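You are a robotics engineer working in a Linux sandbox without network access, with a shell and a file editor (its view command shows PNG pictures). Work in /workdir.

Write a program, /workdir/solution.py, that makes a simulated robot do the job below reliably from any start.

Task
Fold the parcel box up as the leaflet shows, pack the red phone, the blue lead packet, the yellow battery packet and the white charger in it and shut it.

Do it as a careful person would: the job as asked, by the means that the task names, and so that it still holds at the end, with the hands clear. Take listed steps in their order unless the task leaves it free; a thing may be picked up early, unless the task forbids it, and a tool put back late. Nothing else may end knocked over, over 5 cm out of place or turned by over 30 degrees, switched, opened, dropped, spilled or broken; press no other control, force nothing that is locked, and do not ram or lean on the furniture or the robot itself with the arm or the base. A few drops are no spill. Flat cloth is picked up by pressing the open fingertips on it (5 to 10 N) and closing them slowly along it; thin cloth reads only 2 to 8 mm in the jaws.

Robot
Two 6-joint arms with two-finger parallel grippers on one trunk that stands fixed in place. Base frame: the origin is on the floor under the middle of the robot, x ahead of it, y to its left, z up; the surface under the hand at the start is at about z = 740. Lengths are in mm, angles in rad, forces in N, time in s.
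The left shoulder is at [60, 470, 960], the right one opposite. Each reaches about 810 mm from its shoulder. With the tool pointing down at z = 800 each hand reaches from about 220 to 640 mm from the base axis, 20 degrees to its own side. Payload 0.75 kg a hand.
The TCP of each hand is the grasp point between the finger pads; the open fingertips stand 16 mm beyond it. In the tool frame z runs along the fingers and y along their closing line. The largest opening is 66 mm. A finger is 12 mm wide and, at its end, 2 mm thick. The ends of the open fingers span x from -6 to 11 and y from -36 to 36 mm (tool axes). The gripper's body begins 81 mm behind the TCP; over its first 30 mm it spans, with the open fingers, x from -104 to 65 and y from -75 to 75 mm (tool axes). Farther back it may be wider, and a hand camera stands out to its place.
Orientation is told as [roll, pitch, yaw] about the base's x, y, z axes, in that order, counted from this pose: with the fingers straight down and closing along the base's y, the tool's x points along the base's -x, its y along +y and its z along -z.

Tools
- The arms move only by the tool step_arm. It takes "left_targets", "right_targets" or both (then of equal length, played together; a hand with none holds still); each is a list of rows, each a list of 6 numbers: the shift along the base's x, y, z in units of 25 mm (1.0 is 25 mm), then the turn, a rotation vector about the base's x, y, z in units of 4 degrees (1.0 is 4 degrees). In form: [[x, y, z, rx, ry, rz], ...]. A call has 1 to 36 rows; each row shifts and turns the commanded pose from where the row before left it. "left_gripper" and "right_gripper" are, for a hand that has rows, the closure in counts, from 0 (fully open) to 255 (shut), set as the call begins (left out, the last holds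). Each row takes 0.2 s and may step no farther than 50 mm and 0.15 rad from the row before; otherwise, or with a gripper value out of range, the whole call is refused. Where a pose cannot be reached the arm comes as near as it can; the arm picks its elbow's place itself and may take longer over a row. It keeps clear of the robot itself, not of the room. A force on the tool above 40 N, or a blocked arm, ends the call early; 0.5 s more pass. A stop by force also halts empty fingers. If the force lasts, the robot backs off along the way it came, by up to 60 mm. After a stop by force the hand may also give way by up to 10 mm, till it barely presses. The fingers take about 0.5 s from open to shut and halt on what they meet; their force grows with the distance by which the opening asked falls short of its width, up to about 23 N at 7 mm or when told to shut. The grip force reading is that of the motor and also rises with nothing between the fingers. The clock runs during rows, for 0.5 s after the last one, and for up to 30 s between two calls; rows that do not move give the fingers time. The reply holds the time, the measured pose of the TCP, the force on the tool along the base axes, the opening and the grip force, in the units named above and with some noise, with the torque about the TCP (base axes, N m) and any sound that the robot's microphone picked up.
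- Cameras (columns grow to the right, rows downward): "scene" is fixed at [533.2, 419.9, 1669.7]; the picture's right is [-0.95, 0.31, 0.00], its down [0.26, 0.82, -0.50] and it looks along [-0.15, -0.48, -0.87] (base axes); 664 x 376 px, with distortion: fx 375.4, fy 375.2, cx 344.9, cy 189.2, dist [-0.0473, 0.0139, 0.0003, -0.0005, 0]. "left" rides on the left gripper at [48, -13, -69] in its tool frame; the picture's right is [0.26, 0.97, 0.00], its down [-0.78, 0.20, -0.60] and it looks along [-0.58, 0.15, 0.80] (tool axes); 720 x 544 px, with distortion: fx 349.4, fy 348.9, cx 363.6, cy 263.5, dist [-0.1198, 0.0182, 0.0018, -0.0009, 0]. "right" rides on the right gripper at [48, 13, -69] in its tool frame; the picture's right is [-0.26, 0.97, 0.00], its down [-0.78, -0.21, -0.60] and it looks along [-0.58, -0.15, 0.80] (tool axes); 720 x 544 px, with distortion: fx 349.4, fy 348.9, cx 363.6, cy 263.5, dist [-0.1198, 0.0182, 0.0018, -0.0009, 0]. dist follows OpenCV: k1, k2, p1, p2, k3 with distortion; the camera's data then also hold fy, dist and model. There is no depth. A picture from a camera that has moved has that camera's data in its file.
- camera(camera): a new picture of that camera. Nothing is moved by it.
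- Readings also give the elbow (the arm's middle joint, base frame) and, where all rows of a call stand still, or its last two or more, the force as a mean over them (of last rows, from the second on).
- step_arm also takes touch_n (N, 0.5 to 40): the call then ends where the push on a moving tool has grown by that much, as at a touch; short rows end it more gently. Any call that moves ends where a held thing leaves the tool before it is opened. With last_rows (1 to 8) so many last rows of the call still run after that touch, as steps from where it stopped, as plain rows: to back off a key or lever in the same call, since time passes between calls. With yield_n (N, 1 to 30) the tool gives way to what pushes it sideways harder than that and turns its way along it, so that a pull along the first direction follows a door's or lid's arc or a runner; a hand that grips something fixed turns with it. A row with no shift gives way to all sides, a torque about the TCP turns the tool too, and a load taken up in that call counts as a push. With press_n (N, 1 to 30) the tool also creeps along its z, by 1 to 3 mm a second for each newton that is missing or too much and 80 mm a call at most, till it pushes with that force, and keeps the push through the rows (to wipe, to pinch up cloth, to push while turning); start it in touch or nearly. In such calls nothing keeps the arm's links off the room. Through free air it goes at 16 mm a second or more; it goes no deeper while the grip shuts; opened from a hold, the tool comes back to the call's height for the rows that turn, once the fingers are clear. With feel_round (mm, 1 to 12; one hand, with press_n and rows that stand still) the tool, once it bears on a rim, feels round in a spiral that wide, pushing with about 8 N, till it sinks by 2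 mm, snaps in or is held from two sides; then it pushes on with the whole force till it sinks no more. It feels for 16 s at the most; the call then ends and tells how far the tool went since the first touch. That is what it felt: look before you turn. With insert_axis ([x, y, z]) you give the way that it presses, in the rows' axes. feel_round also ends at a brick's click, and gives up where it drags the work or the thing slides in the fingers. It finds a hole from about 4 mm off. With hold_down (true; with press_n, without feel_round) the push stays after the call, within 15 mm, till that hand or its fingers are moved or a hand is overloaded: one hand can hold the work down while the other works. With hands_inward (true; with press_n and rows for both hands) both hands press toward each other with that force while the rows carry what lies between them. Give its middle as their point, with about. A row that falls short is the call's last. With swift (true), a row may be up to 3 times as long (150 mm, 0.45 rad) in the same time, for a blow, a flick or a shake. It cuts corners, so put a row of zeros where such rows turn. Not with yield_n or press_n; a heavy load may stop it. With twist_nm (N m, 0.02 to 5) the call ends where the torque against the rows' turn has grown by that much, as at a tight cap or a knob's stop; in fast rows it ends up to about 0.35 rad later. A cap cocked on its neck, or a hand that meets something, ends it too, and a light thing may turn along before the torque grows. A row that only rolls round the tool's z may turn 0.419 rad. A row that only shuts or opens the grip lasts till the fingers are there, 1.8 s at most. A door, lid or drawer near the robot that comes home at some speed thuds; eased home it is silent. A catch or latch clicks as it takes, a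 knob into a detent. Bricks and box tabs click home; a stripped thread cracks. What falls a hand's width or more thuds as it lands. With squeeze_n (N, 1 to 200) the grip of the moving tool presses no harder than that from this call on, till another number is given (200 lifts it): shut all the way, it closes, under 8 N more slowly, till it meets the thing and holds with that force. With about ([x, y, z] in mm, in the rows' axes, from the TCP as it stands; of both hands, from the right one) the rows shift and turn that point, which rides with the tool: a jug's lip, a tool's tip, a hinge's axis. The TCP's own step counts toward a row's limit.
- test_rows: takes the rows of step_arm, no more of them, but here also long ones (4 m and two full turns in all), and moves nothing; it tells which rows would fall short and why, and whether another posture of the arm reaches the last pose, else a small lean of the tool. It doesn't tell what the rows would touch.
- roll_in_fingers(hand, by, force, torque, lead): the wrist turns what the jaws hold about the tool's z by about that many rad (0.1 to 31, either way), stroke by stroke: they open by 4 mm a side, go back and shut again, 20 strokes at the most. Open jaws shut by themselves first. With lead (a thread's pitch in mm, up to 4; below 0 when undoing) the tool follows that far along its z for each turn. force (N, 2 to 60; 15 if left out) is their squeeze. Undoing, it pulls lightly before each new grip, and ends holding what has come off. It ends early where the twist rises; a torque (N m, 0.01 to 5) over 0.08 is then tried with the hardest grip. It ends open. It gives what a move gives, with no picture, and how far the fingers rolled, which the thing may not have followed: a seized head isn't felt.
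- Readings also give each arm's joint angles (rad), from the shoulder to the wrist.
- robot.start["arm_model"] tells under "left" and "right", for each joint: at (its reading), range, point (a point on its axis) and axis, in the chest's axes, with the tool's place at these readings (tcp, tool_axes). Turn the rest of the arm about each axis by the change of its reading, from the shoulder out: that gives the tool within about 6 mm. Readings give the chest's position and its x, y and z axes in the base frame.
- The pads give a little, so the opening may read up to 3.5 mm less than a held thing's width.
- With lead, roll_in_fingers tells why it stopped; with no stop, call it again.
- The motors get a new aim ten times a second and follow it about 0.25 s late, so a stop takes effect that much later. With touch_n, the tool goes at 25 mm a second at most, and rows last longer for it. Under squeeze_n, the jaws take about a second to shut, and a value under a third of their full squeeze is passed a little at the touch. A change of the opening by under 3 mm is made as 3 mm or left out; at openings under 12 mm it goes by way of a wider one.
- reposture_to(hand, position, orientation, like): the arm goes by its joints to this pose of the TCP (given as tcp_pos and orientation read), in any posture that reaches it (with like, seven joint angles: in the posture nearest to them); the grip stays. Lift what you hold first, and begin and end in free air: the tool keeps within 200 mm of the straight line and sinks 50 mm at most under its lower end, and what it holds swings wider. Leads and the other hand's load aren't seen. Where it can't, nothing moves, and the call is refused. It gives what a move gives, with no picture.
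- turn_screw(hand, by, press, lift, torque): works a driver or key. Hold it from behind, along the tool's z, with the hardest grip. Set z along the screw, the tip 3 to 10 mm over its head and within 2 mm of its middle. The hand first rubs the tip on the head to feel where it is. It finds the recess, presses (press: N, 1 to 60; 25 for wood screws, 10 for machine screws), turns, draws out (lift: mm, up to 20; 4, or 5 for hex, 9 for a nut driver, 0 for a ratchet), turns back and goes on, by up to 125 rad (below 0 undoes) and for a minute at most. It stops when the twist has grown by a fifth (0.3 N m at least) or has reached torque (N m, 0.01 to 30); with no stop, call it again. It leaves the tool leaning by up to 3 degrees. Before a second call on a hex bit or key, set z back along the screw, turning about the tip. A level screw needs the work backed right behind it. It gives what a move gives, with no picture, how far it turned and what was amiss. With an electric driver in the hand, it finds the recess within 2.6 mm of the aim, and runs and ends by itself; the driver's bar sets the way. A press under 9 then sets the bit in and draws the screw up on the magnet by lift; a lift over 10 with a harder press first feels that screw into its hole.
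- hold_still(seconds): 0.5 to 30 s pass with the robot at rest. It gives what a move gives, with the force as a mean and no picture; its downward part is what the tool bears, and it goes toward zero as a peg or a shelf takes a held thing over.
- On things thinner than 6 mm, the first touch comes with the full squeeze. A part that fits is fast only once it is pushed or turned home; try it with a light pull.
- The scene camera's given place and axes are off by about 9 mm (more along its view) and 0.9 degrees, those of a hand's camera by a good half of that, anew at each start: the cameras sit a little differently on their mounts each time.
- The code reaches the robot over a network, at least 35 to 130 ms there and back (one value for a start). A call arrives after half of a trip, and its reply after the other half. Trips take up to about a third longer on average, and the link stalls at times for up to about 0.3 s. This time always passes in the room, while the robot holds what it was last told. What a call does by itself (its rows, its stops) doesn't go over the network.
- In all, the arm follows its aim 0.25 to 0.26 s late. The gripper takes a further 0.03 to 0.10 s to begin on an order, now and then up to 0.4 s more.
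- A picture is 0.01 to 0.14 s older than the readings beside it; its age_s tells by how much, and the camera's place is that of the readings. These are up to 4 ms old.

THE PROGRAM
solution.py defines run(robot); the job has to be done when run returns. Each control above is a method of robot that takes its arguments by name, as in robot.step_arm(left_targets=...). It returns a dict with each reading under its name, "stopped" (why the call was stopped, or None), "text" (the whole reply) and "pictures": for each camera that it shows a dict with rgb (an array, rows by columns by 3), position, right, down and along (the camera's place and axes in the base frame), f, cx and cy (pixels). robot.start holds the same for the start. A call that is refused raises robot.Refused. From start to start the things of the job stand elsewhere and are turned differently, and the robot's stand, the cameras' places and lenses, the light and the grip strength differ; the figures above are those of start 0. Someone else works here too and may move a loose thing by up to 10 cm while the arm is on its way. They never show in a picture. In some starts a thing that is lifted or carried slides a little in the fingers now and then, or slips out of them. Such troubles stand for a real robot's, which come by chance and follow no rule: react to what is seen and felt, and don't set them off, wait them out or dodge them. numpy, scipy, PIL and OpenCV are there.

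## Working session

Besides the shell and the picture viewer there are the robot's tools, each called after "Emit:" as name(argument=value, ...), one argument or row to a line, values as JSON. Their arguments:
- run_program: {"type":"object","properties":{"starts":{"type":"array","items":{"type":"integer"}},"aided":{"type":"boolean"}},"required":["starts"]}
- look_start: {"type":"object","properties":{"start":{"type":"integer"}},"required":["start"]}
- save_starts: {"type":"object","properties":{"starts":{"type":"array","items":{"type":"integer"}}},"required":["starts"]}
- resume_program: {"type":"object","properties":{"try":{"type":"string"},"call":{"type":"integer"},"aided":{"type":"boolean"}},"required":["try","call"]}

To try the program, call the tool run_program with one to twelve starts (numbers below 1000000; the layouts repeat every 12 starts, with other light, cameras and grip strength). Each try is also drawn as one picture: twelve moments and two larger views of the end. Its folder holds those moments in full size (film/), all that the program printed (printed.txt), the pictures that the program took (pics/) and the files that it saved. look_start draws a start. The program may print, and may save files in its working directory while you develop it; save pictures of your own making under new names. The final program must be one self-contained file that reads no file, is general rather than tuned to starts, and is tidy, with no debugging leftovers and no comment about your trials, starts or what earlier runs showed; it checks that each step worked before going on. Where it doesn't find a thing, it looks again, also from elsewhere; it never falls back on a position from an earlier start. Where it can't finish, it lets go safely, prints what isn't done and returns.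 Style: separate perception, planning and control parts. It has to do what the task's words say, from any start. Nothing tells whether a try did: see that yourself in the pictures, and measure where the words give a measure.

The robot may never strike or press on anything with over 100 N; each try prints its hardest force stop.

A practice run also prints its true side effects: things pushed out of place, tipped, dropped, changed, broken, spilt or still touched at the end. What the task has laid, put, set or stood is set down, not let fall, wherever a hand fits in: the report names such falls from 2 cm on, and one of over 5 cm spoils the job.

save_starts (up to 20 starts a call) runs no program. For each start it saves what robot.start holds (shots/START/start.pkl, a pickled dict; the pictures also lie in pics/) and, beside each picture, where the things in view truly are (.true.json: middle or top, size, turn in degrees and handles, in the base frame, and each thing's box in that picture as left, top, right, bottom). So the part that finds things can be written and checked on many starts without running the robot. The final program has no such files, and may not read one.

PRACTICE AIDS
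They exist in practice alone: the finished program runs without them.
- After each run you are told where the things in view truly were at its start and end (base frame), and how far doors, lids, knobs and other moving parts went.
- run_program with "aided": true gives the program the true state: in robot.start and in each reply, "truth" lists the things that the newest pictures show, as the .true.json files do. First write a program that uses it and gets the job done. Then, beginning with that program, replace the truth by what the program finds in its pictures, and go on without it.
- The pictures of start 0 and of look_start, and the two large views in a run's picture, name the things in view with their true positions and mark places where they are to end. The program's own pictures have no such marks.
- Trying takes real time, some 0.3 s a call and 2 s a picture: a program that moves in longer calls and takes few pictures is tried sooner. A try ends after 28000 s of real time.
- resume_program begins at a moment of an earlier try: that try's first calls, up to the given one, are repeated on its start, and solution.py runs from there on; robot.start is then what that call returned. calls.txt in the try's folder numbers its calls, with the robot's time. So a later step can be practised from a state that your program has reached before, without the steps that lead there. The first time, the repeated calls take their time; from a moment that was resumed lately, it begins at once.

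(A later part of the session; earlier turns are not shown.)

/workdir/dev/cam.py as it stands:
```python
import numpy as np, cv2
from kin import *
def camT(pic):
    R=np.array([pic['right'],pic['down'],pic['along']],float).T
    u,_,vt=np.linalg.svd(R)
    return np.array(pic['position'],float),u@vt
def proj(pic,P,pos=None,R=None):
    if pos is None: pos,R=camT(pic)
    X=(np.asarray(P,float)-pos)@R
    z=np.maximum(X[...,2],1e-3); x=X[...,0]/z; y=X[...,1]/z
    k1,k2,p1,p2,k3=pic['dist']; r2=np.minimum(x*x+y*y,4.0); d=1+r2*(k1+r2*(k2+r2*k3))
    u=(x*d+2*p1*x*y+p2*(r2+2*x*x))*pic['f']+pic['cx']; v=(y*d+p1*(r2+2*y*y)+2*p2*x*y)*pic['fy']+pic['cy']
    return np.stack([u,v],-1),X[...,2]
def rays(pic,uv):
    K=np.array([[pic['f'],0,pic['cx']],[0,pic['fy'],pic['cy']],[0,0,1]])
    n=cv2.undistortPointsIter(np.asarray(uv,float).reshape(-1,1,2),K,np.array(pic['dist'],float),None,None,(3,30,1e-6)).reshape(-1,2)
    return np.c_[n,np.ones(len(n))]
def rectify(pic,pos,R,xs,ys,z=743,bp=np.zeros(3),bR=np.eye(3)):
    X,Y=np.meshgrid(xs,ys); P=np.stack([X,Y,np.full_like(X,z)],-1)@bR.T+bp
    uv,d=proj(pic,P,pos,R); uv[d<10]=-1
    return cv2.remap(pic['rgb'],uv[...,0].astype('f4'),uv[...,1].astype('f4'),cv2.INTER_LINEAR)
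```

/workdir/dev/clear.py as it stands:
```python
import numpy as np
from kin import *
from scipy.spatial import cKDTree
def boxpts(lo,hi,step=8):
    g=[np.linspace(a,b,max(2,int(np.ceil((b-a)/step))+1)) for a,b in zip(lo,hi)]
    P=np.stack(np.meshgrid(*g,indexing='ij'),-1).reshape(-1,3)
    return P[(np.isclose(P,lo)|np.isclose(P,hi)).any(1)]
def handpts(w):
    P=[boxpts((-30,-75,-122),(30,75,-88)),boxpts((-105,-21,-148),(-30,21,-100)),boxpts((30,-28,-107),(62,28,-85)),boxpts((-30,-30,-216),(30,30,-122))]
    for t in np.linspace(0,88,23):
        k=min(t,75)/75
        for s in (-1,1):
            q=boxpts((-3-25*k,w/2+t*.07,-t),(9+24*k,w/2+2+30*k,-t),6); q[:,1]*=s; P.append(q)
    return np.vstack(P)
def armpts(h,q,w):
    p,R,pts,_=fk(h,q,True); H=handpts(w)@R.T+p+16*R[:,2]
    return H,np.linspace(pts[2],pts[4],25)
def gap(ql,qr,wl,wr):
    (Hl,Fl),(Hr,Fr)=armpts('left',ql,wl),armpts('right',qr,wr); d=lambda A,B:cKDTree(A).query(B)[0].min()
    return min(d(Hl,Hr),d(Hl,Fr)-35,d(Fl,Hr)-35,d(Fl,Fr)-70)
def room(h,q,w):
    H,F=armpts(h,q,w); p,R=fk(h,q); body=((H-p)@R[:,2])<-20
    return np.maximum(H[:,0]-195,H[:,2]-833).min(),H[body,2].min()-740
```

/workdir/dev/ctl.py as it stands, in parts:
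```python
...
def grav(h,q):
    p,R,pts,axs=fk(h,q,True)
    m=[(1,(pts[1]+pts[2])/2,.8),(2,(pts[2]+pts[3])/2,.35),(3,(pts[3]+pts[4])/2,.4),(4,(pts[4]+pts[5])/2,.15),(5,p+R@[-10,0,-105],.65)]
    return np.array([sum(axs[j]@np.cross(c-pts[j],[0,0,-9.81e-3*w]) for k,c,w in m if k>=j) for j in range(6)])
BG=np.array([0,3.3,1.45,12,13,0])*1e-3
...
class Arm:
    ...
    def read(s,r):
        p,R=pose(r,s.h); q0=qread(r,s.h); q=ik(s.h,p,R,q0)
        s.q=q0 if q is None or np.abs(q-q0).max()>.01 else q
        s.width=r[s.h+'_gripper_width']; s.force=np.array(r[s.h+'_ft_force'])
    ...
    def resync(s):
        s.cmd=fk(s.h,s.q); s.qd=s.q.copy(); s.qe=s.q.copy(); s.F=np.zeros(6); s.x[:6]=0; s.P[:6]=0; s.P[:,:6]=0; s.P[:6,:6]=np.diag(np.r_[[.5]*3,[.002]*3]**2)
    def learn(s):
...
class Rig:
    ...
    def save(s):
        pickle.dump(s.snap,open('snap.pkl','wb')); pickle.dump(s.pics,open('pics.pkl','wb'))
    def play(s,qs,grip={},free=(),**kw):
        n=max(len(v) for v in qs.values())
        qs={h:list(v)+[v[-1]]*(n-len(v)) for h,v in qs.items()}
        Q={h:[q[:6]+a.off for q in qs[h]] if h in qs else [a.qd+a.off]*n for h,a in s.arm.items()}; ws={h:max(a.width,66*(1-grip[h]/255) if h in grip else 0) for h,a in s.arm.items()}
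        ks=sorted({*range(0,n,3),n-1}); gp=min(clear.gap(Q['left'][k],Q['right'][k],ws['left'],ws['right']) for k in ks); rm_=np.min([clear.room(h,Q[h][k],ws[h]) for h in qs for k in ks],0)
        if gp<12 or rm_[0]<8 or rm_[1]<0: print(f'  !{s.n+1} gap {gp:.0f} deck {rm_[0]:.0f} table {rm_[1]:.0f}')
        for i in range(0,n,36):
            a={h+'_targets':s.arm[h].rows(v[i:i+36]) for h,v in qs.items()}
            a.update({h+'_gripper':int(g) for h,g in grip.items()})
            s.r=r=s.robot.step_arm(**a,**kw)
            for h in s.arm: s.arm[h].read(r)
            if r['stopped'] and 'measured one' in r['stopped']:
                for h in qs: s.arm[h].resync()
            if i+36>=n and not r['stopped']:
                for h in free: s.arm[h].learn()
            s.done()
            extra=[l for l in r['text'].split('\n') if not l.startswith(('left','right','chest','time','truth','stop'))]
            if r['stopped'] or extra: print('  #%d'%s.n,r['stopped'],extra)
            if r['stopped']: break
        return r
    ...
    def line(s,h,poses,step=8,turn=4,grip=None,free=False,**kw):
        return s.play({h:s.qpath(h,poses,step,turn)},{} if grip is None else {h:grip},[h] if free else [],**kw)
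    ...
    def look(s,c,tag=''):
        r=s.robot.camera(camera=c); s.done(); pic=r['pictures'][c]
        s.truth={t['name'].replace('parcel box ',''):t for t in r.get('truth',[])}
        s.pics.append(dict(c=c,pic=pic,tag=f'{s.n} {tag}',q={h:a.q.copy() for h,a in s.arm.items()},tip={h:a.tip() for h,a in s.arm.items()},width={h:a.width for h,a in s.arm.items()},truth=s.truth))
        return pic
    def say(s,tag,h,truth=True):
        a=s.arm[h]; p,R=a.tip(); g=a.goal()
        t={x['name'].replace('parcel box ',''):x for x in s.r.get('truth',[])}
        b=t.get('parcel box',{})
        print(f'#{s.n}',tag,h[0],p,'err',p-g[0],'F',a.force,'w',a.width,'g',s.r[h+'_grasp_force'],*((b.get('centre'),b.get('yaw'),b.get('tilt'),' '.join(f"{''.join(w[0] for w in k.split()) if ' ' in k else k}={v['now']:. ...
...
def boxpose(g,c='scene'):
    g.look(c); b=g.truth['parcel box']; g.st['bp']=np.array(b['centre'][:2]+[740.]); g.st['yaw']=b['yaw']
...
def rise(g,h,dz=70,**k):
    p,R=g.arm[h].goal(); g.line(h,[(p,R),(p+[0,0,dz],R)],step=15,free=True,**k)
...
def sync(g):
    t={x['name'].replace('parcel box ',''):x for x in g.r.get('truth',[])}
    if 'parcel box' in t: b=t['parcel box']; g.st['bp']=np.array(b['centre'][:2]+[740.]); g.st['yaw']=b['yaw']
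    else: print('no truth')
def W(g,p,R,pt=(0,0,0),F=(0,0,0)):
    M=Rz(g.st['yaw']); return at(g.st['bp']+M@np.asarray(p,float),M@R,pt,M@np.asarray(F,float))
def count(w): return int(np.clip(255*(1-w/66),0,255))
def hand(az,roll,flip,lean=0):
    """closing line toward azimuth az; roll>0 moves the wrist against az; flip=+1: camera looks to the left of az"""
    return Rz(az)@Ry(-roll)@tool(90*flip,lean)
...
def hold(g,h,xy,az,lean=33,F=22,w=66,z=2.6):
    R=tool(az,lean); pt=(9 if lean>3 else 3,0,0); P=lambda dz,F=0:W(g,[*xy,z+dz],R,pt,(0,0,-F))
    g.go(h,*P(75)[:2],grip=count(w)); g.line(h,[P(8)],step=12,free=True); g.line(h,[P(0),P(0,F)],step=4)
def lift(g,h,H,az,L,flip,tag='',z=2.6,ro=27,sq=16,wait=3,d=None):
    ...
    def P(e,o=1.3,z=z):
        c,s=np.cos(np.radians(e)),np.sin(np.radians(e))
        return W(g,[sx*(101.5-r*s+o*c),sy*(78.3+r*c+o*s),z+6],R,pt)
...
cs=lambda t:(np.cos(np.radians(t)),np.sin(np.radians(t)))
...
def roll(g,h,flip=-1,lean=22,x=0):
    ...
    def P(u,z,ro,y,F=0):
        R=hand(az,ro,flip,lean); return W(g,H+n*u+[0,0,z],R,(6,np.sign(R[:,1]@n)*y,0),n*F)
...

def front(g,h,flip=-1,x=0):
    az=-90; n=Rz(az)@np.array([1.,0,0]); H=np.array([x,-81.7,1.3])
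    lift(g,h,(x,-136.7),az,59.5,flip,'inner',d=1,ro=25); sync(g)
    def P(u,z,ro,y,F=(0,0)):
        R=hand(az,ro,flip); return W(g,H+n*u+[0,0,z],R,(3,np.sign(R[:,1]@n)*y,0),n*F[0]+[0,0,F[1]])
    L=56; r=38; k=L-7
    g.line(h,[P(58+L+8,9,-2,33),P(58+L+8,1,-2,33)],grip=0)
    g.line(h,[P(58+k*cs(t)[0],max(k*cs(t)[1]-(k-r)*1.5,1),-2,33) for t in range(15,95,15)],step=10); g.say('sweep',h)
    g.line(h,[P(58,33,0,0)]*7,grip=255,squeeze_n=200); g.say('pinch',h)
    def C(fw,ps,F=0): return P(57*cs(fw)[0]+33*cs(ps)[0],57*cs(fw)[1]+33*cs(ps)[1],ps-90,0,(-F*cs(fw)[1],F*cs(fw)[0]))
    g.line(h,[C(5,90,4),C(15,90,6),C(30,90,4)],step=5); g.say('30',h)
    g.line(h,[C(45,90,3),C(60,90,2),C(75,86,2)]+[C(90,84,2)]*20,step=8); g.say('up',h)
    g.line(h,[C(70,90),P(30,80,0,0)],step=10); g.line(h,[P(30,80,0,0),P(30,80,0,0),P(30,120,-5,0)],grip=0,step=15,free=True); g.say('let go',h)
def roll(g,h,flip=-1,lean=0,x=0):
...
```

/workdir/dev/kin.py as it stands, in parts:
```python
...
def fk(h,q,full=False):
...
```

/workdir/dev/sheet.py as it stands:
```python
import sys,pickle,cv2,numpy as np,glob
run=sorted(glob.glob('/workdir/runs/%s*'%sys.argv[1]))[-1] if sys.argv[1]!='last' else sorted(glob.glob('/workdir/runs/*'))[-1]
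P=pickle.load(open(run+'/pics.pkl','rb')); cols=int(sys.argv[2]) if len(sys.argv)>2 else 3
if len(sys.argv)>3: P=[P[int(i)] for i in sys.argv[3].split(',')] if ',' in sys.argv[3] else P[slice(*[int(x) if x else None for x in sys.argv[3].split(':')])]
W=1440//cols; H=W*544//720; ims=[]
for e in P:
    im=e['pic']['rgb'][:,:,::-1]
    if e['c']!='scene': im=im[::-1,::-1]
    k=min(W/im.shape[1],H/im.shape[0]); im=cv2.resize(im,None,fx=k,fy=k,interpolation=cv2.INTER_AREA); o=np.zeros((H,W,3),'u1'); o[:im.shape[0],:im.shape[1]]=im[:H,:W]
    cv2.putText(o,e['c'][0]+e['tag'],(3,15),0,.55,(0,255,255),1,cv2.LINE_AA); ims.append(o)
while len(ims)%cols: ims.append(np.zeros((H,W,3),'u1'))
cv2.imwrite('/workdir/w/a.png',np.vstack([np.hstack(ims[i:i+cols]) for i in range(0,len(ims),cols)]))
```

```bash
cd /workdir
python3 - <<'E'
s=open('dev/ctl.py').read()
s=s.replace("s.cmd=fk(s.h,s.q); s.qd=s.q.copy()","s.cmd=fk(s.h,s.q-BG*grav(s.h,s.q)); s.qd=s.q.copy()").replace("np.r_[[.5]*3,[.002]*3]**2","np.r_[[5.]*3,[.015]*3]**2").replace("for h in qs: s.arm[h].resync()","for h in s.arm: s.arm[h].resync(); print('   resync',h,s.arm[h].force)")
s=s.replace("def front(g,h,flip=-1,x=0):","def front(g,h,flip=-1,x=0,skip=0):").replace("    lift(g,h,(x,-136.7)","    if not skip: lift(g,h,(x,-136.7)")
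s=s.replace("""    g.line(h,[P(58+k*cs(t)[0],max(k*cs(t)[1]-(k-r)*1.5,1),-2,33) for t in range(15,95,15)],step=10); g.say('sweep',h)
""","""    g.line(h,[P(58+L*cs(t)[0],L*cs(t)[1]-d,-2,33,(-F,0)) for t,d,F in ((10,8.7,5),(20,8.7,5),(35,9,4),(50,10,3))],step=6); g.say('sweep50',h)
    g.line(h,[P(58+L*cs(t)[0],L*cs(t)[1]-d,-2,33,(-F,0)) for t,d,F in ((65,15,2),(80,20,1),(90,22,0))],step=8); g.say('sweep',h)
""")
open('dev/ctl.py','w').write(s)
E
cat > solution.py <<'E'
import sys; sys.path.insert(0,'/workdir/dev')
from ctl import *
def run(robot):
    g=Rig(robot,('027_start7',137)); h='left'
    try:
        boxpose(g,'left'); front(g,h,skip=1); g.look('right'); sync(g); roll(g,h); g.look(h)
    finally: g.save()
E
python3 dev/dry.py 375 -81 -179 2>&1 | tail -14 | cut -c1-200
```

```text
dry ok
```

Emit:
resume_program(
  try="027_start7",
  call=137,
  aided=true,
)

```text
start 7: the program ran to its end; ended at 412 s after 25 calls; force stops 0; side effects: px box front is still touched; px box inner is still touched; picture: runs/028_start7/film.png
truly, at the start (base frame, mm): parcel box middle [374.0, -13.0, 741.0], turned -173.0 degrees; red phone middle [289.0, 369.0, 748.0], turned -99.0 degrees; parcel box inside top [375.0, -14.0, 743.0], turned -173.0 degrees; blue lead packet middle [414.0, 263.0, 750.0], turned 144.0 degrees; yellow battery packet middle [570.0, 366.0, 748.0], turned 21.0 degrees; white charger middle [302.0, 276.0, 752.0], turned 53.0 degrees; parcel box right side middle [246.0, -28.0, 741.0], turned to 0.0 degrees (shut 90.0, open 0.0); parcel box right front ear middle [233.0, 79.0, 741.0], turned to -0.0 degrees (shut 90.0, open 0.0); parcel box front wall middle [361.0, 96.0, 741.0], turned to -0.0 degrees (shut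 90.0, open 0.0); parcel box wall top middle [358.0, 127.0, 741.0], turned to -0.0 degrees (shut 90.0, open 0.0); parcel box right back ear middle [259.0, -135.0, 741.0], turned to 0.0 degrees (shut 90.0, open 0.0); parcel box inner wall middle [354.0, 157.0, 741.0], turned to -0.0 degrees (shut 90.0, open 0.0); parcel box back wall middle [387.0, -121.0, 741.0], turned to -0.0 degrees (shut 90.0, open 0.0); parcel box left side middle [503.0, 3.0, 741.0], turned to 0.0 degrees (shut 90.0, open 0.0); parcel box left front ear middle [490.0, 110.0, 741.0], turned to -0.0 degrees (shut 90.0, open 0.0); parcel box right lid wing middle [283.0, -242.0, 741.0], turned to 0.0 degrees (shut 90.0, open 0.0)
truly, at the end (base frame, mm): parcel box middle [373.0, -72.0, 770.0], turned -179.0 degrees; red phone middle [289.0, 369.0, 748.0], turned -99.0 degrees; parcel box inside top [373.0, -73.0, 771.0], turned -179.0 degrees; blue lead packet middle [414.0, 263.0, 750.0], turned 144.0 degrees; yellow battery packet middle [570.0, 366.0, 748.0], turned 21.0 degrees; white charger middle [302.0, 276.0, 752.0], turned 53.0 degrees; parcel box wall top middle [371.0, 7.0, 842.0], turned to 4.5 degrees (shut 90.0, open 0.0); parcel box inner wall middle [372.0, -15.0, 828.0], turned to 121.0 degrees (shut 90.0, open 0.0); parcel box front wall middle [371.0, 8.0, 811.0], turned to 82.7 degrees (shut 90.0, open 0.0); parcel box left front ear middle [443.0, 2.0, 809.0], turned to 91.7 degrees (shut 90.0, open 0.0); parcel box back wall middle [376.0, -180.0, 754.0], turned to 3.4 degrees (shut 90.0, open 0.0); parcel box left back ear middle [447.0, -153.0, 784.0], turned to 87.6 degrees (shut 90.0, open 0.0); parcel box right back ear middle [303.0, -156.0, 785.0], turned to 88.6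 degrees (shut 90.0, open 0.0); parcel box left side middle [474.0, -74.0, 797.0], turned to 90.7 degrees (shut 90.0, open 0.0); parcel box lid middle [378.0, -283.0, 747.0], turned to 3.0 degrees (shut 90.0, open 0.0); parcel box right side middle [272.0, -78.0, 797.0], turned to 89.3 degrees (shut 90.0, open 0.0)
truly, parts that move: parcel box right side turns from 90 (shut) to 0 (open) degrees: 0 at the start, 0 to 91.6 on the way, 89.3 at the end; parcel box right front ear turns from 90 (shut) to 0 (open) degrees: -0 at the start, -0 to 94.1 on the way, 89.1 at the end; parcel box front wall turns from 90 (shut) to 0 (open) degrees: -0 at the start, -0.2 to 84.7 on the way, 82.7 at the end; parcel box wall top turns from 90 (shut) to 0 (open) degrees: -0 at the start, -1.8 to 13.7 on the way, 4.5 at the end; parcel box right back ear turns from 90 (shut) to 0 (open) degrees: 0 at the start, 0 to 88.9 on the way, 88.6 at the end; parcel box inner wall turns from 90 (shut) to 0 (open) degrees: -0 at the start, -0.1 to 126.4 on the way, 121 at the end; parcel box back wall turns from 90 (shut) to 0 (open) degrees: -0 at the start, -0.2 to 3.4 on the way, 3.4 at the end; parcel box left side turns from 90 (shut) to 0 (open) degrees: 0 at the start, 0 to 92.1 on the way, 90.7 at the end
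79.0 0 fw=2 iw=80 lbe=88 lfe=92 ls=90 rbe=89 rfe=91 rs=89 wt=12
#142 pinch l [378.3  61.2 781.8] err [2.8 2.5 7.5] F [ 3.4 -3.2  4.4] w 2.6 g 29.2 [376.0, -81.0, 741.0] -179.0 0 iw=93 lbe=88 lfe=92 ls=90 rbe=89 rfe=91 rs=89 wt=3
#143 30 l [378.4  57.5 799.8] err [ 2.7  7.4 -3. ] F [-0.6  8.1 -4.7] w 2.6 g 28.4 [376.0, -81.0, 741.0] -179.0 0 fw=17 iw=77 lbe=88 lfe=92 ls=90 rbe=89 rfe=91 rs=89 wt=3
#144 up l [379.7   3.9 840.6] err [ 3.2 -0.3  9.5] F [-3.4 10.8  9.9] w 5.9 g 29.1 [376.0, -81.0, 741.0] -179.0 0 fw=78 iw=28 lbe=88 lfe=92 ls=90 rbe=89 rfe=91 rs=89
#146 let go l [376.1  30.4 862. ] err [ 0.  -0.3  0.7] F [  7.3 -11.1  -0.6] w 65.9 g 0.1 [376.0, -81.0, 741.0] -179.0 0 fw=41 iw=52 lbe=88 lfe=92 ls=90 rbe=89 rfe=91 rs=89
#149 (70, 110) l [379.7  41.8 819.1] err [-0.2  2.3 -1.6] F [-5.7  7.8  2.2] w 65.7 g 0.0 [376.0, -81.0, 741.0] -179.0 0 fw=62 iw=66 lbe=88 lfe=92 ls=90 rbe=89 rfe=91 rs=89 wt=2
#150 (88, 165) l [381.9  -1.8 798.1] err [1.3 0.8 1.3] F [-6.2  9.   3.6] w 65.8 g 0.0 [376.0, -81.0, 741.0] -179.0 0 fw=79 iw=90 lbe=88 lfe=92 ls=90 rbe=89 rfe=91 rs=89 wt=6
#151 (88, 190) l [382.6  -5.1 783.4] err [ 1.9 -1.8  3.8] F [-0.1  1.5  4.8] w 65.8 g 0.0 [376.0, -81.0, 741.0] -179.0 0 fw=80 iw=104 lbe=88 lfe=92 ls=90 rbe=89 rfe=91 rs=89 wt=7
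#153 alone l [382.1  -4.9 782.6] err [ 1.5 -1.6  3. ] F [0.2 0.8 4. ] w 65.9 g 0.5 [376.0, -81.0, 741.0] -179.0 0 fw=80 iw=105 lbe=88 lfe=92 ls=90 rbe=89 rfe=91 rs=89 wt=7
#154 w42 l [382.4 -19.5 784. ] err [ 1.5 -0.3  2.3] F [-4.5  6.4  1.6] w 45.8 g 10.3 [376.0, -94.0, 742.0] -179.0 0 fw=74 iw=114 lbe=88 lfe=91 ls=90 rbe=89 rfe=89 rs=90 wt=5
#155 w34 l [382.8 -22.4 782.4] err [ 1.9 -6.4 11.1] F [-5.2  6.8  6. ] w 43.6 g 23.1 [376.0, -95.0, 741.0] -179.0 0 fw=78 iw=120 lbe=88 lfe=96 ls=92 rbe=89 rfe=93 rs=91
#156 w24 l [382.7 -22.5 782.5] err [  1.9 -11.3  17.2] F [-6.3  5.4 10.3] w 42.9 g 28.8 [376.0, -95.0, 741.0] -179.0 0 fw=80 iw=123 lbe=88 lfe=96 ls=92 rbe=89 rfe=94 rs=92
#157 w14 l [381.5 -19.2 783. ] err [  0.8 -13.   20.7] F [-4.8  3.1 10.8] w 42.2 g 29.1 [375.0, -92.0, 741.0] -179.0 0 fw=81 iw=124 lbe=88 lfe=96 ls=92 rbe=89 rfe=94 rs=91 wt=-2
#158 shut l [381.4 -17.8 783.1] err [  0.7 -12.6  21.8] F [-3.3  0.5 10. ] w 36.0 g 28.9 [375.0, -91.0, 741.0] -179.0 0 fw=84 iw=126 lbe=88 lfe=96 ls=92 rbe=89 rfe=92 rs=90 wt=-2
#161 rest l [379.2  -2.8 824.5] err [-1.4 -0.3 -1.8] F [ 0.6  0.1 -5.2] w 31.1 g 2.5 [373.0, -72.0, 770.0] -179.0 9 bw=3 fw=83 iw=121 lbe=88 lfe=92 ls=91 lid=3 rbe=89 rfe=89 rs=89 wt=4
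```

```bash
cd /workdir; head -3 runs/028_start7/printed.txt | cut -c1-230; python3 dev/sheet.py last 3 -3:
```

```text
#140 sweep50 l [375.5  72.  771.7] err [ 0.  10.3 -3.6] F [-11.2  22.1   7.5] w 66.0 g 0.3 [376.0, -81.0, 741.0] -179.0 0 iw=30 lbe=88 lfe=92 ls=90 rbe=89 rfe=91 rs=89 wt=14
#141 sweep l [378.7  31.5 776.4] err [ 2.5  5.8 -0.1] F [-6.8 13.9  3.7] w 66.0 g 0.1 [376.0, -81.0, 741.0] -179.0 0 fw=2 iw=80 lbe=88 lfe=92 ls=90 rbe=89 rfe=91 rs=89 wt=12
#142 pinch l [378.3  61.2 781.8] err [2.8 2.5 7.5] F [ 3.4 -3.2  4.4] w 2.6 g 29.2 [376.0, -81.0, 741.0] -179.0 0 iw=93 lbe=88 lfe=92 ls=90 rbe=89 rfe=91 rs=89 wt=3
```

View /workdir/w/a.png

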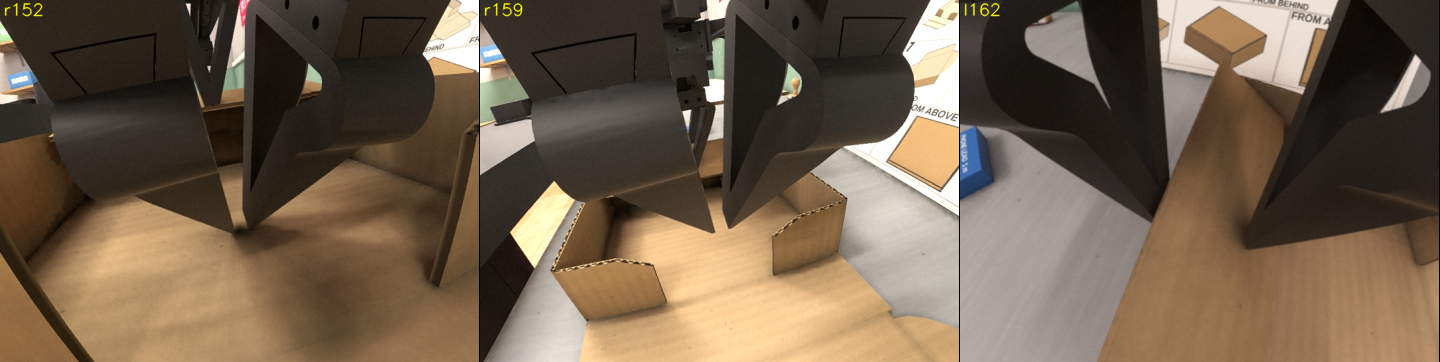

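```bash
cd /workdir
cat >> dev/ctl.py <<'E'

def FP(g,x=0,flip=-1,lean=0):
    az=-90; n=Rz(az)@np.array([1.,0,0]); H=np.array([x,-81.7,1.3])
    def P(u,z,ro,y,F=(0,0)):
        R=hand(az,ro,flip,lean); return W(g,H+n*u+[0,0,z],R,(3,np.sign(R[:,1]@n)*y,0),n*F[0]+[0,0,F[1]])
    return P
E
cat > solution.py <<'E'
import sys; sys.path.insert(0,'/workdir/dev')
from ctl import *
def run(robot):
    g=Rig(robot,('028_start7',141)); h='left'
    try:
        boxpose(g,'left'); P=FP(g); r=34
        A=lambda t,F=(0,0),du=0:P(61.6+r*cs(t)[0]+du,r*cs(t)[1]+2,-2,33,F)
        g.line(h,[A(105),A(120),A(135)],step=10); g.say('135',h)
        g.line(h,[A(150),A(165),A(177,(0,-4))],step=10); g.say('177',h)
        g.line(h,[A(177,(0,-16))]); g.say('press',h)
        g.line(h,[A(177,(-8,-16),-3)]); g.say('drag',h)
        g.line(h,[A(177,(-14,-16),-6)]*10); g.say('drag',h)
        g.line(h,[A(170),A(150),A(120),A(90),P(55,75,-2,33)],step=14,free=True); g.say('rest',h); g.look(h)
    finally: g.save()
E
python3 dev/dry.py 375 -81 -179 2>&1 | tail -14 | cut -c1-200
```

```text
  !142  gap 2 deck 119 table 63
  !143 after 135 gap 2 deck 119 table 44
  !144 after 177 gap 7 deck 119 table 44
  !145 after press gap 6 deck 119 table 41
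  !146 after drag gap 4 deck 119 table 41
  !147 after drag gap 2 deck 119 table 45
dry ok
```

```bash
cd /workdir; sed -i "s/r\*cs(t)\[1\]+2,-2,33,F)/r*cs(t)[1]+2,-5,11,F)/; s/        g.line(h,\[A(105)/        g.line(h,[A(80)]*3,grip=count(22),squeeze_n=200); g.line(h,[A(105)/; s/P(55,75,-2,33)/P(55,75,-5,11)/" solution.py; python3 dev/dry.py 375 -81 -179 2>&1 | tail -14 | cut -c1-200
```

```text
dry ok
```

Emit:
resume_program(
  try="028_start7",
  call=141,
  aided=true,
)

```text
start 7: the program ran to its end; ended at 383 s after 9 calls; force stops 1, the hardest at 40 N; side effects: px box is still touched; picture: runs/029_start7/film.png
truly, at the start (base frame, mm): parcel box middle [374.0, -13.0, 741.0], turned -173.0 degrees; red phone middle [289.0, 369.0, 748.0], turned -99.0 degrees; parcel box inside top [375.0, -14.0, 743.0], turned -173.0 degrees; blue lead packet middle [414.0, 263.0, 750.0], turned 144.0 degrees; yellow battery packet middle [570.0, 366.0, 748.0], turned 21.0 degrees; white charger middle [302.0, 276.0, 752.0], turned 53.0 degrees; parcel box right side middle [246.0, -28.0, 741.0], turned to 0.0 degrees (shut 90.0, open 0.0); parcel box right front ear middle [233.0, 79.0, 741.0], turned to -0.0 degrees (shut 90.0, open 0.0); parcel box front wall middle [361.0, 96.0, 741.0], turned to -0.0 degrees (shut 90.0, open 0.0); parcel box wall top middle [358.0, 127.0, 741.0], turned to -0.0 degrees (shut 90.0, open 0.0); parcel box right back ear middle [259.0, -135.0, 741.0], turned to 0.0 degrees (shut 90.0, open 0.0); parcel box inner wall middle [354.0, 157.0, 741.0], turned to -0.0 degrees (shut 90.0, open 0.0); parcel box back wall middle [387.0, -121.0, 741.0], turned to -0.0 degrees (shut 90.0, open 0.0); parcel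 box left side middle [503.0, 3.0, 741.0], turned to 0.0 degrees (shut 90.0, open 0.0); parcel box left front ear middle [490.0, 110.0, 741.0], turned to -0.0 degrees (shut 90.0, open 0.0); parcel box right lid wing middle [283.0, -242.0, 741.0], turned to 0.0 degrees (shut 90.0, open 0.0)
truly, at the end (base frame, mm): parcel box middle [376.0, -82.0, 741.0], turned -179.0 degrees; red phone middle [289.0, 369.0, 748.0], turned -99.0 degrees; parcel box inside top [376.0, -83.0, 743.0], turned -179.0 degrees; blue lead packet middle [414.0, 263.0, 750.0], turned 144.0 degrees; white charger middle [302.0, 276.0, 752.0], turned 53.0 degrees; parcel box inner wall middle [374.0, 57.0, 770.0], turned to 89.1 degrees (shut 90.0, open 0.0); parcel box back wall middle [378.0, -191.0, 742.0], turned to 0.0 degrees (shut 90.0, open 0.0); parcel box left back ear middle [449.0, -160.0, 769.0], turned to 87.6 degrees (shut 90.0, open 0.0); parcel box wall top middle [374.0, 58.0, 742.0], turned to 11.3 degrees (shut 90.0, open 0.0); parcel box right back ear middle [305.0, -162.0, 770.0], turned to 88.6 degrees (shut 90.0, open 0.0); parcel box front wall middle [374.0, 28.0, 741.0], turned to -0.0 degrees (shut 90.0, open 0.0); parcel box left side middle [477.0, -80.0, 769.0], turned to 90.1 degrees (shut 90.0, open 0.0); parcel box left front ear middle [447.0, -3.0, 769.0], turned to 91.8 degrees (shut 90.0, open 0.0); parcel box right side middle [274.0, -84.0, 769.0], turned to 88.7 degrees (shut 90.0, open 0.0); parcel box right front ear middle [302.0, -5.0, 770.0], turned to 91.0 degrees (shut 90.0, open 0.0); parcel box lid middle [380.0, -295.0, 742.0], turned to -0.0 degrees (shut 90.0, open 0.0)
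truly, parts that move: parcel box right side turns from 90 (shut) to 0 (open) degrees: 0 at the start, 0 to 88.7 on the way, 88.7 at the end; parcel box right front ear turns from 90 (shut) to 0 (open) degrees: -0 at the start, -0 to 91 on the way, 91 at the end; parcel box front wall turns from 90 (shut) to 0 (open) degrees: -0 at the start, -0.1 to 3.3 on the way, -0 at the end; parcel box wall top turns from 90 (shut) to 0 (open) degrees: -0 at the start, -0 to 25.6 on the way, 11.3 at the end; parcel box right back ear turns from 90 (shut) to 0 (open) degrees: 0 at the start, 0 to 88.7 on the way, 88.6 at the end; parcel box inner wall turns from 90 (shut) to 0 (open) degrees: -0 at the start, -0 to 154.7 on the way, 89.1 at the end; parcel box back wall turns from 90 (shut) to 0 (open) degrees: -0 at the start, -0 to 0.2 on the way, 0 at the end; parcel box left side turns from 90 (shut) to 0 (open) degrees: 0 at the start, 0 to 90.2 on the way, 90.1 at the end
#144 135 l [377.6  31.8 767.6] err [ 0.5  4.5 -0.7] F [-6.6 12.2  3.9] w 22.6 g 1.8 [376.0, -81.0, 741.0] -179.0 0 fw=2 iw=127 lbe=88 lfe=92 ls=90 rbe=89 rfe=91 rs=89 wt=9
#145 177 l [378.5  20.9 747.6] err [1.3 3.5 1.5] F [-5.9 11.1 10. ] w 22.5 g 1.5 [376.0, -81.0, 741.0] -179.0 0 iw=155 lbe=88 lfe=92 ls=90 rbe=89 rfe=91 rs=89 wt=23
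#146 press l [378.8  20.5 746.1] err [1.5 3.  0.1] F [ 2.1  0.1 22.9] w 22.4 g 0.7 [376.0, -81.0, 741.0] -179.0 0 iw=154 lbe=88 lfe=92 ls=90 rbe=89 rfe=91 rs=89 wt=26
#147 drag l [378.8  19.2 746.3] err [1.4 4.7 0.3] F [-9.8 26.6 25.9] w 25.0 g 9.0 [376.0, -81.0, 741.0] -179.0 0 iw=154 lbe=88 lfe=92 ls=90 rbe=89 rfe=91 rs=89 wt=26
   resync left [ 0.8 -4.2  7.6]
   resync right [-3.3 -2.3  6.4]
  #148 stopped in row 2 (left hand): the force on the tool passed its limit at 40 N (the readings are from after the stop); the commanded pose is now the measured one []
#148 drag l [379.2  16.8 746.9] err [0. 0. 0.] F [ 0.8 -4.2  7.6] w 26.3 g 0.8 [376.0, -82.0, 741.0] -179.0 0 iw=154 lbe=88 lfe=92 ls=90 rbe=89 rfe=91 rs=89 wt=26
#149 rest l [374.9  48.4 813.6] err [-1.9  3.6 -3.6] F [ 0.3  0.  -4.9] w 25.7 g 0.0 [376.0, -82.0, 741.0] -179.0 0 iw=89 lbe=88 lfe=92 ls=90 rbe=89 rfe=91 rs=89 wt=11
```

```bash
cd /workdir
cat > solution.py <<'E'
import sys; sys.path.insert(0,'/workdir/dev')
from ctl import *
def run(robot):
    g=Rig(robot,('029_start7',150)); h='left'
    try:
        boxpose(g,'left'); rise(g,'right',15); hold(g,'right',(0,20),-90,33,w=12,F=25); P=FP(g)
        g.line(h,[P(58,75,0,0),P(58,36,0,0)],grip=0,free=True); g.line(h,[P(60,36,0,0)]*7,grip=255); g.say('pinch',h)
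        def C(fw,ps,F=0):
            c,s=cs(fw); c2,s2=cs(fw+8); return P(55*c+6.6*c2+35*cs(ps)[0],55*s+6.6*s2+35*cs(ps)[1],ps-90,0,(-F*s,F*c))
        g.line(h,[C(5,90,4),C(15,90,7),C(30,90,5)],step=5); g.say('30',h)
        g.line(h,[C(45,90,4),C(60,90,3),C(75,88,3)]+[C(85,86,3)]*15,step=8); g.say('up',h)
        g.line(h,[C(60,90),C(50,90)],step=10); g.line(h,[P(15,85,0,0),P(15,85,0,0),P(15,120,-5,0)],grip=0,step=15,free=True); g.say('let go',h)
        g.line(h,[P(70,110,-18,33)],step=15)
        rise(g,'right',15); hold(g,'right',(0,76),-90,33,w=12,F=22); sync(g); P=FP(g)
        g.line(h,[P(62,50,-28,33),P(62,30,-28,33)],step=15,free=True)
        g.line(h,[P(45,30,-28,33,(-3,0)),P(33,38,-28,33,(-3,0)),P(20,40,-25,33,(-3,0)),P(1,36,-20,33,(-4,0))],step=8); g.say('wall',h); g.look('right')
        for w,z,ro in ((46,36,-18),(42,30,-14),(36,25,-8),(28,22,-3),(20,20,0),(13,20,0)):
            g.line(h,[P(1.3,z,ro,w/2,(-4,0))]*3,grip=count(w)); g.say(f'w{w}',h)
        g.line(h,[P(1.3,20,0,5,(-2,0))]*8,grip=255); g.say('shut',h)
        g.line(h,[P(-3.3,20,0,0)]*3,grip=0); g.line(h,[P(-3.3,85,0,0)],step=15,free=True); g.say('rest',h); g.look(h)
    finally: g.save()
E
python3 dev/dry.py 375 -81 -179 2>&1 | tail -14 | cut -c1-200
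```

```text
dry ok
```

Emit:
resume_program(
  try="029_start7",
  call=150,
  aided=true,
)

```text
start 7: the program ran to its end; ended at 435 s after 29 calls; force stops 1, the hardest at 40 N; side effects: px box is still touched; px box inner is still touched; picture: runs/030_start7/film.png
truly, at the start (base frame, mm): parcel box middle [374.0, -13.0, 741.0], turned -173.0 degrees; red phone middle [289.0, 369.0, 748.0], turned -99.0 degrees; parcel box inside top [375.0, -14.0, 743.0], turned -173.0 degrees; blue lead packet middle [414.0, 263.0, 750.0], turned 144.0 degrees; yellow battery packet middle [570.0, 366.0, 748.0], turned 21.0 degrees; white charger middle [302.0, 276.0, 752.0], turned 53.0 degrees; parcel box right side middle [246.0, -28.0, 741.0], turned to 0.0 degrees (shut 90.0, open 0.0); parcel box right front ear middle [233.0, 79.0, 741.0], turned to -0.0 degrees (shut 90.0, open 0.0); parcel box front wall middle [361.0, 96.0, 741.0], turned to -0.0 degrees (shut 90.0, open 0.0); parcel box wall top middle [358.0, 127.0, 741.0], turned to -0.0 degrees (shut 90.0, open 0.0); parcel box right back ear middle [259.0, -135.0, 741.0], turned to 0.0 degrees (shut 90.0, open 0.0); parcel box inner wall middle [354.0, 157.0, 741.0], turned to -0.0 degrees (shut 90.0, open 0.0); parcel box back wall middle [387.0, -121.0, 741.0], turned to -0.0 degrees (shut 90.0, open 0.0); parcel box left side middle [503.0, 3.0, 741.0], turned to 0.0 degrees (shut 90.0, open 0.0); parcel box left front ear middle [490.0, 110.0, 741.0], turned to -0.0 degrees (shut 90.0, open 0.0); parcel box right lid wing middle [283.0, -242.0, 741.0], turned to 0.0 degrees (shut 90.0, open 0.0)
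truly, at the end (base frame, mm): parcel box middle [380.0, -99.0, 741.0], turned -179.0 degrees; red phone middle [289.0, 369.0, 748.0], turned -99.0 degrees; parcel box inside top [380.0, -101.0, 743.0], turned -179.0 degrees; blue lead packet middle [414.0, 263.0, 750.0], turned 144.0 degrees; yellow battery packet middle [570.0, 366.0, 748.0], turned 21.0 degrees; white charger middle [302.0, 276.0, 752.0], turned 53.0 degrees; parcel box inner wall middle [377.0, 24.0, 817.0], turned to 23.9 degrees (shut 90.0, open 0.0); parcel box back wall middle [383.0, -208.0, 741.0], turned to 0.0 degrees (shut 90.0, open 0.0); parcel box wall top middle [378.0, 19.0, 787.0], turned to 8.8 degrees (shut 90.0, open 0.0); parcel box right back ear middle [309.0, -180.0, 770.0], turned to 88.1 degrees (shut 90.0, open 0.0); parcel box left back ear middle [454.0, -177.0, 769.0], turned to 87.2 degrees (shut 90.0, open 0.0); parcel box front wall middle [378.0, 0.0, 763.0], turned to 50.6 degrees (shut 90.0, open 0.0); parcel box left front ear middle [451.0, -20.0, 769.0], turned to 91.6 degrees (shut 90.0, open 0.0); parcel box right front ear middle [306.0, -23.0, 770.0], turned to 91.0 degrees (shut 90.0, open 0.0); parcel box right side middle [278.0, -101.0, 769.0], turned to 88.3 degrees (shut 90.0, open 0.0); parcel box left side middle [482.0, -97.0, 769.0], turned to 89.7 degrees (shut 90.0, open 0.0)
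truly, parts that move: parcel box right side turns from 90 (shut) to 0 (open) degrees: 0 at the start, 0 to 88.7 on the way, 88.3 at the end; parcel box right front ear turns from 90 (shut) to 0 (open) degrees: -0 at the start, -0 to 98.2 on the way, 91 at the end; parcel box front wall turns from 90 (shut) to 0 (open) degrees: -0 at the start, -0.1 to 90.7 on the way, 50.6 at the end; parcel box wall top turns from 90 (shut) to 0 (open) degrees: -0 at the start, -0 to 25.6 on the way, 8.8 at the end; parcel box right back ear turns from 90 (shut) to 0 (open) degrees: 0 at the start, 0 to 88.7 on the way, 88.1 at the end; parcel box inner wall turns from 90 (shut) to 0 (open) degrees: -0 at the start, -5.3 to 154.7 on the way, 23.9 at the end; parcel box back wall turns from 90 (shut) to 0 (open) degrees: -0 at the start, -0 to 0.2 on the way, 0 at the end; parcel box left side turns from 90 (shut) to 0 (open) degrees: 0 at the start, 0 to 90.2 on the way, 89.7 at the end
#157 pinch l [375.3  62.7 772. ] err [-1.2  2.9 -5.3] F [ 3.7 -3.6 -0.4] w 2.1 g 29.3 [376.0, -82.0, 741.0] -179.0 0 iw=84 lbe=88 lfe=92 ls=90 rbe=89 rfe=91 rs=89 wt=10
#158 30 l [375.6  53.6 804.7] err [-1.1  1.1 -3.2] F [ 1.3  2.7 -7.4] w 2.0 g 29.3 [376.0, -82.0, 741.0] -179.0 0 fw=32 iw=51 lbe=88 lfe=92 ls=90 rbe=89 rfe=91 rs=89 wt=10
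#159 up l [376.7   6.6 832.6] err [-0.8  0.  -5. ] F [-6.9 10.  -1.7] w 2.0 g 28.9 [376.0, -82.0, 741.0] -179.0 0 fw=86 iw=-5 lbe=88 lfe=92 ls=90 rbe=89 rfe=91 rs=89 wt=7
#161 let go l [377.2  14.  861.2] err [-0.1 -0.7 -0.1] F [  8.8 -11.6  -0.2] w 66.0 g 0.1 [376.0, -82.0, 741.0] -179.0 0 fw=46 iw=32 lbe=88 lfe=92 ls=90 rbe=89 rfe=91 rs=89 wt=10
#168 wall l [379.4 -26.8 791.1] err [0.3 3.5 2.5] F [-10.7  19.8   7.4] w 66.0 g 0.4 [377.0, -82.0, 741.0] -179.0 0 fw=90 iw=32 lbe=88 lfe=92 ls=90 rbe=89 rfe=92 rs=89 wt=10
#170 w46 l [381.9 -19.9 786.9] err [3.  0.9 2.5] F [5.1 0.5 1.6] w 46.8 g 1.9 [379.0, -84.0, 741.0] -180.0 0 fw=91 iw=26 lbe=88 lfe=98 ls=90 rbe=89 rfe=98 rs=88 wt=7
   resync left [-0.4  0.8  0.6]
   resync right [ 0.1 -2.6  5.2]
  #171 stopped in row 3 (left hand): the held thing left the tool; the commanded pose is now the measured one []
#171 w42 l [383.  -17.3 780.4] err [0. 0. 0.] F [-0.4  0.8  0.6] w 41.2 g 0.7 [379.0, -84.0, 741.0] -180.0 0 fw=90 iw=21 lbe=88 lfe=93 ls=90 rbe=89 rfe=93 rs=88 wt=8
#172 w36 l [381.3 -16.8 768.3] err [ 2.4 -0.  -0.5] F [-5.4 14.5  3.6] w 36.8 g 1.4 [380.0, -85.0, 741.0] 180.0 0 fw=90 iw=21 lbe=88 lfe=92 ls=90 rbe=89 rfe=91 rs=88 wt=8
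#173 w28 l [378.  -15.1 763.9] err [-0.8 -2.2 -0.2] F [-6.8 12.4  2.9] w 28.1 g 1.1 [379.0, -92.0, 741.0] -179.0 0 fw=81 iw=30 lbe=88 lfe=92 ls=90 rbe=88 rfe=91 rs=88 wt=9
#174 w20 l [377.8 -12.5 762.6] err [-0.9 -3.6  1.3] F [-7.3 12.6  3.5] w 20.7 g 1.4 [379.0, -94.0, 741.0] -179.0 0 fw=81 iw=32 lbe=87 lfe=92 ls=90 rbe=88 rfe=91 rs=88 wt=9
#175 w13 l [376.7 -10.1 764.1] err [-1.9 -4.7  2.8] F [ 1.9 -2.5 -2.5] w 14.7 g 6.0 [379.0, -94.0, 742.0] -179.0 0 fw=81 iw=30 lbe=87 lfe=92 ls=90 rbe=88 rfe=91 rs=88 wt=5
#176 shut l [378.5 -10.9 769. ] err [-0.2 -6.9  7.7] F [  7.3 -12.7   1.3] w 2.2 g 28.8 [380.0, -99.0, 741.0] -179.0 0 fw=85 iw=8 lbe=87 lfe=92 ls=90 rbe=88 rfe=91 rs=88 wt=3
#178 rest l [378.   -1.9 821.4] err [-0.6  1.7 -4.9] F [ 0.2 -0.1 -4. ] w 66.0 g 0.1 [380.0, -99.0, 741.0] -179.0 0 fw=51 iw=24 lbe=87 lfe=92 ls=90 rbe=88 rfe=91 rs=88 wt=9
```

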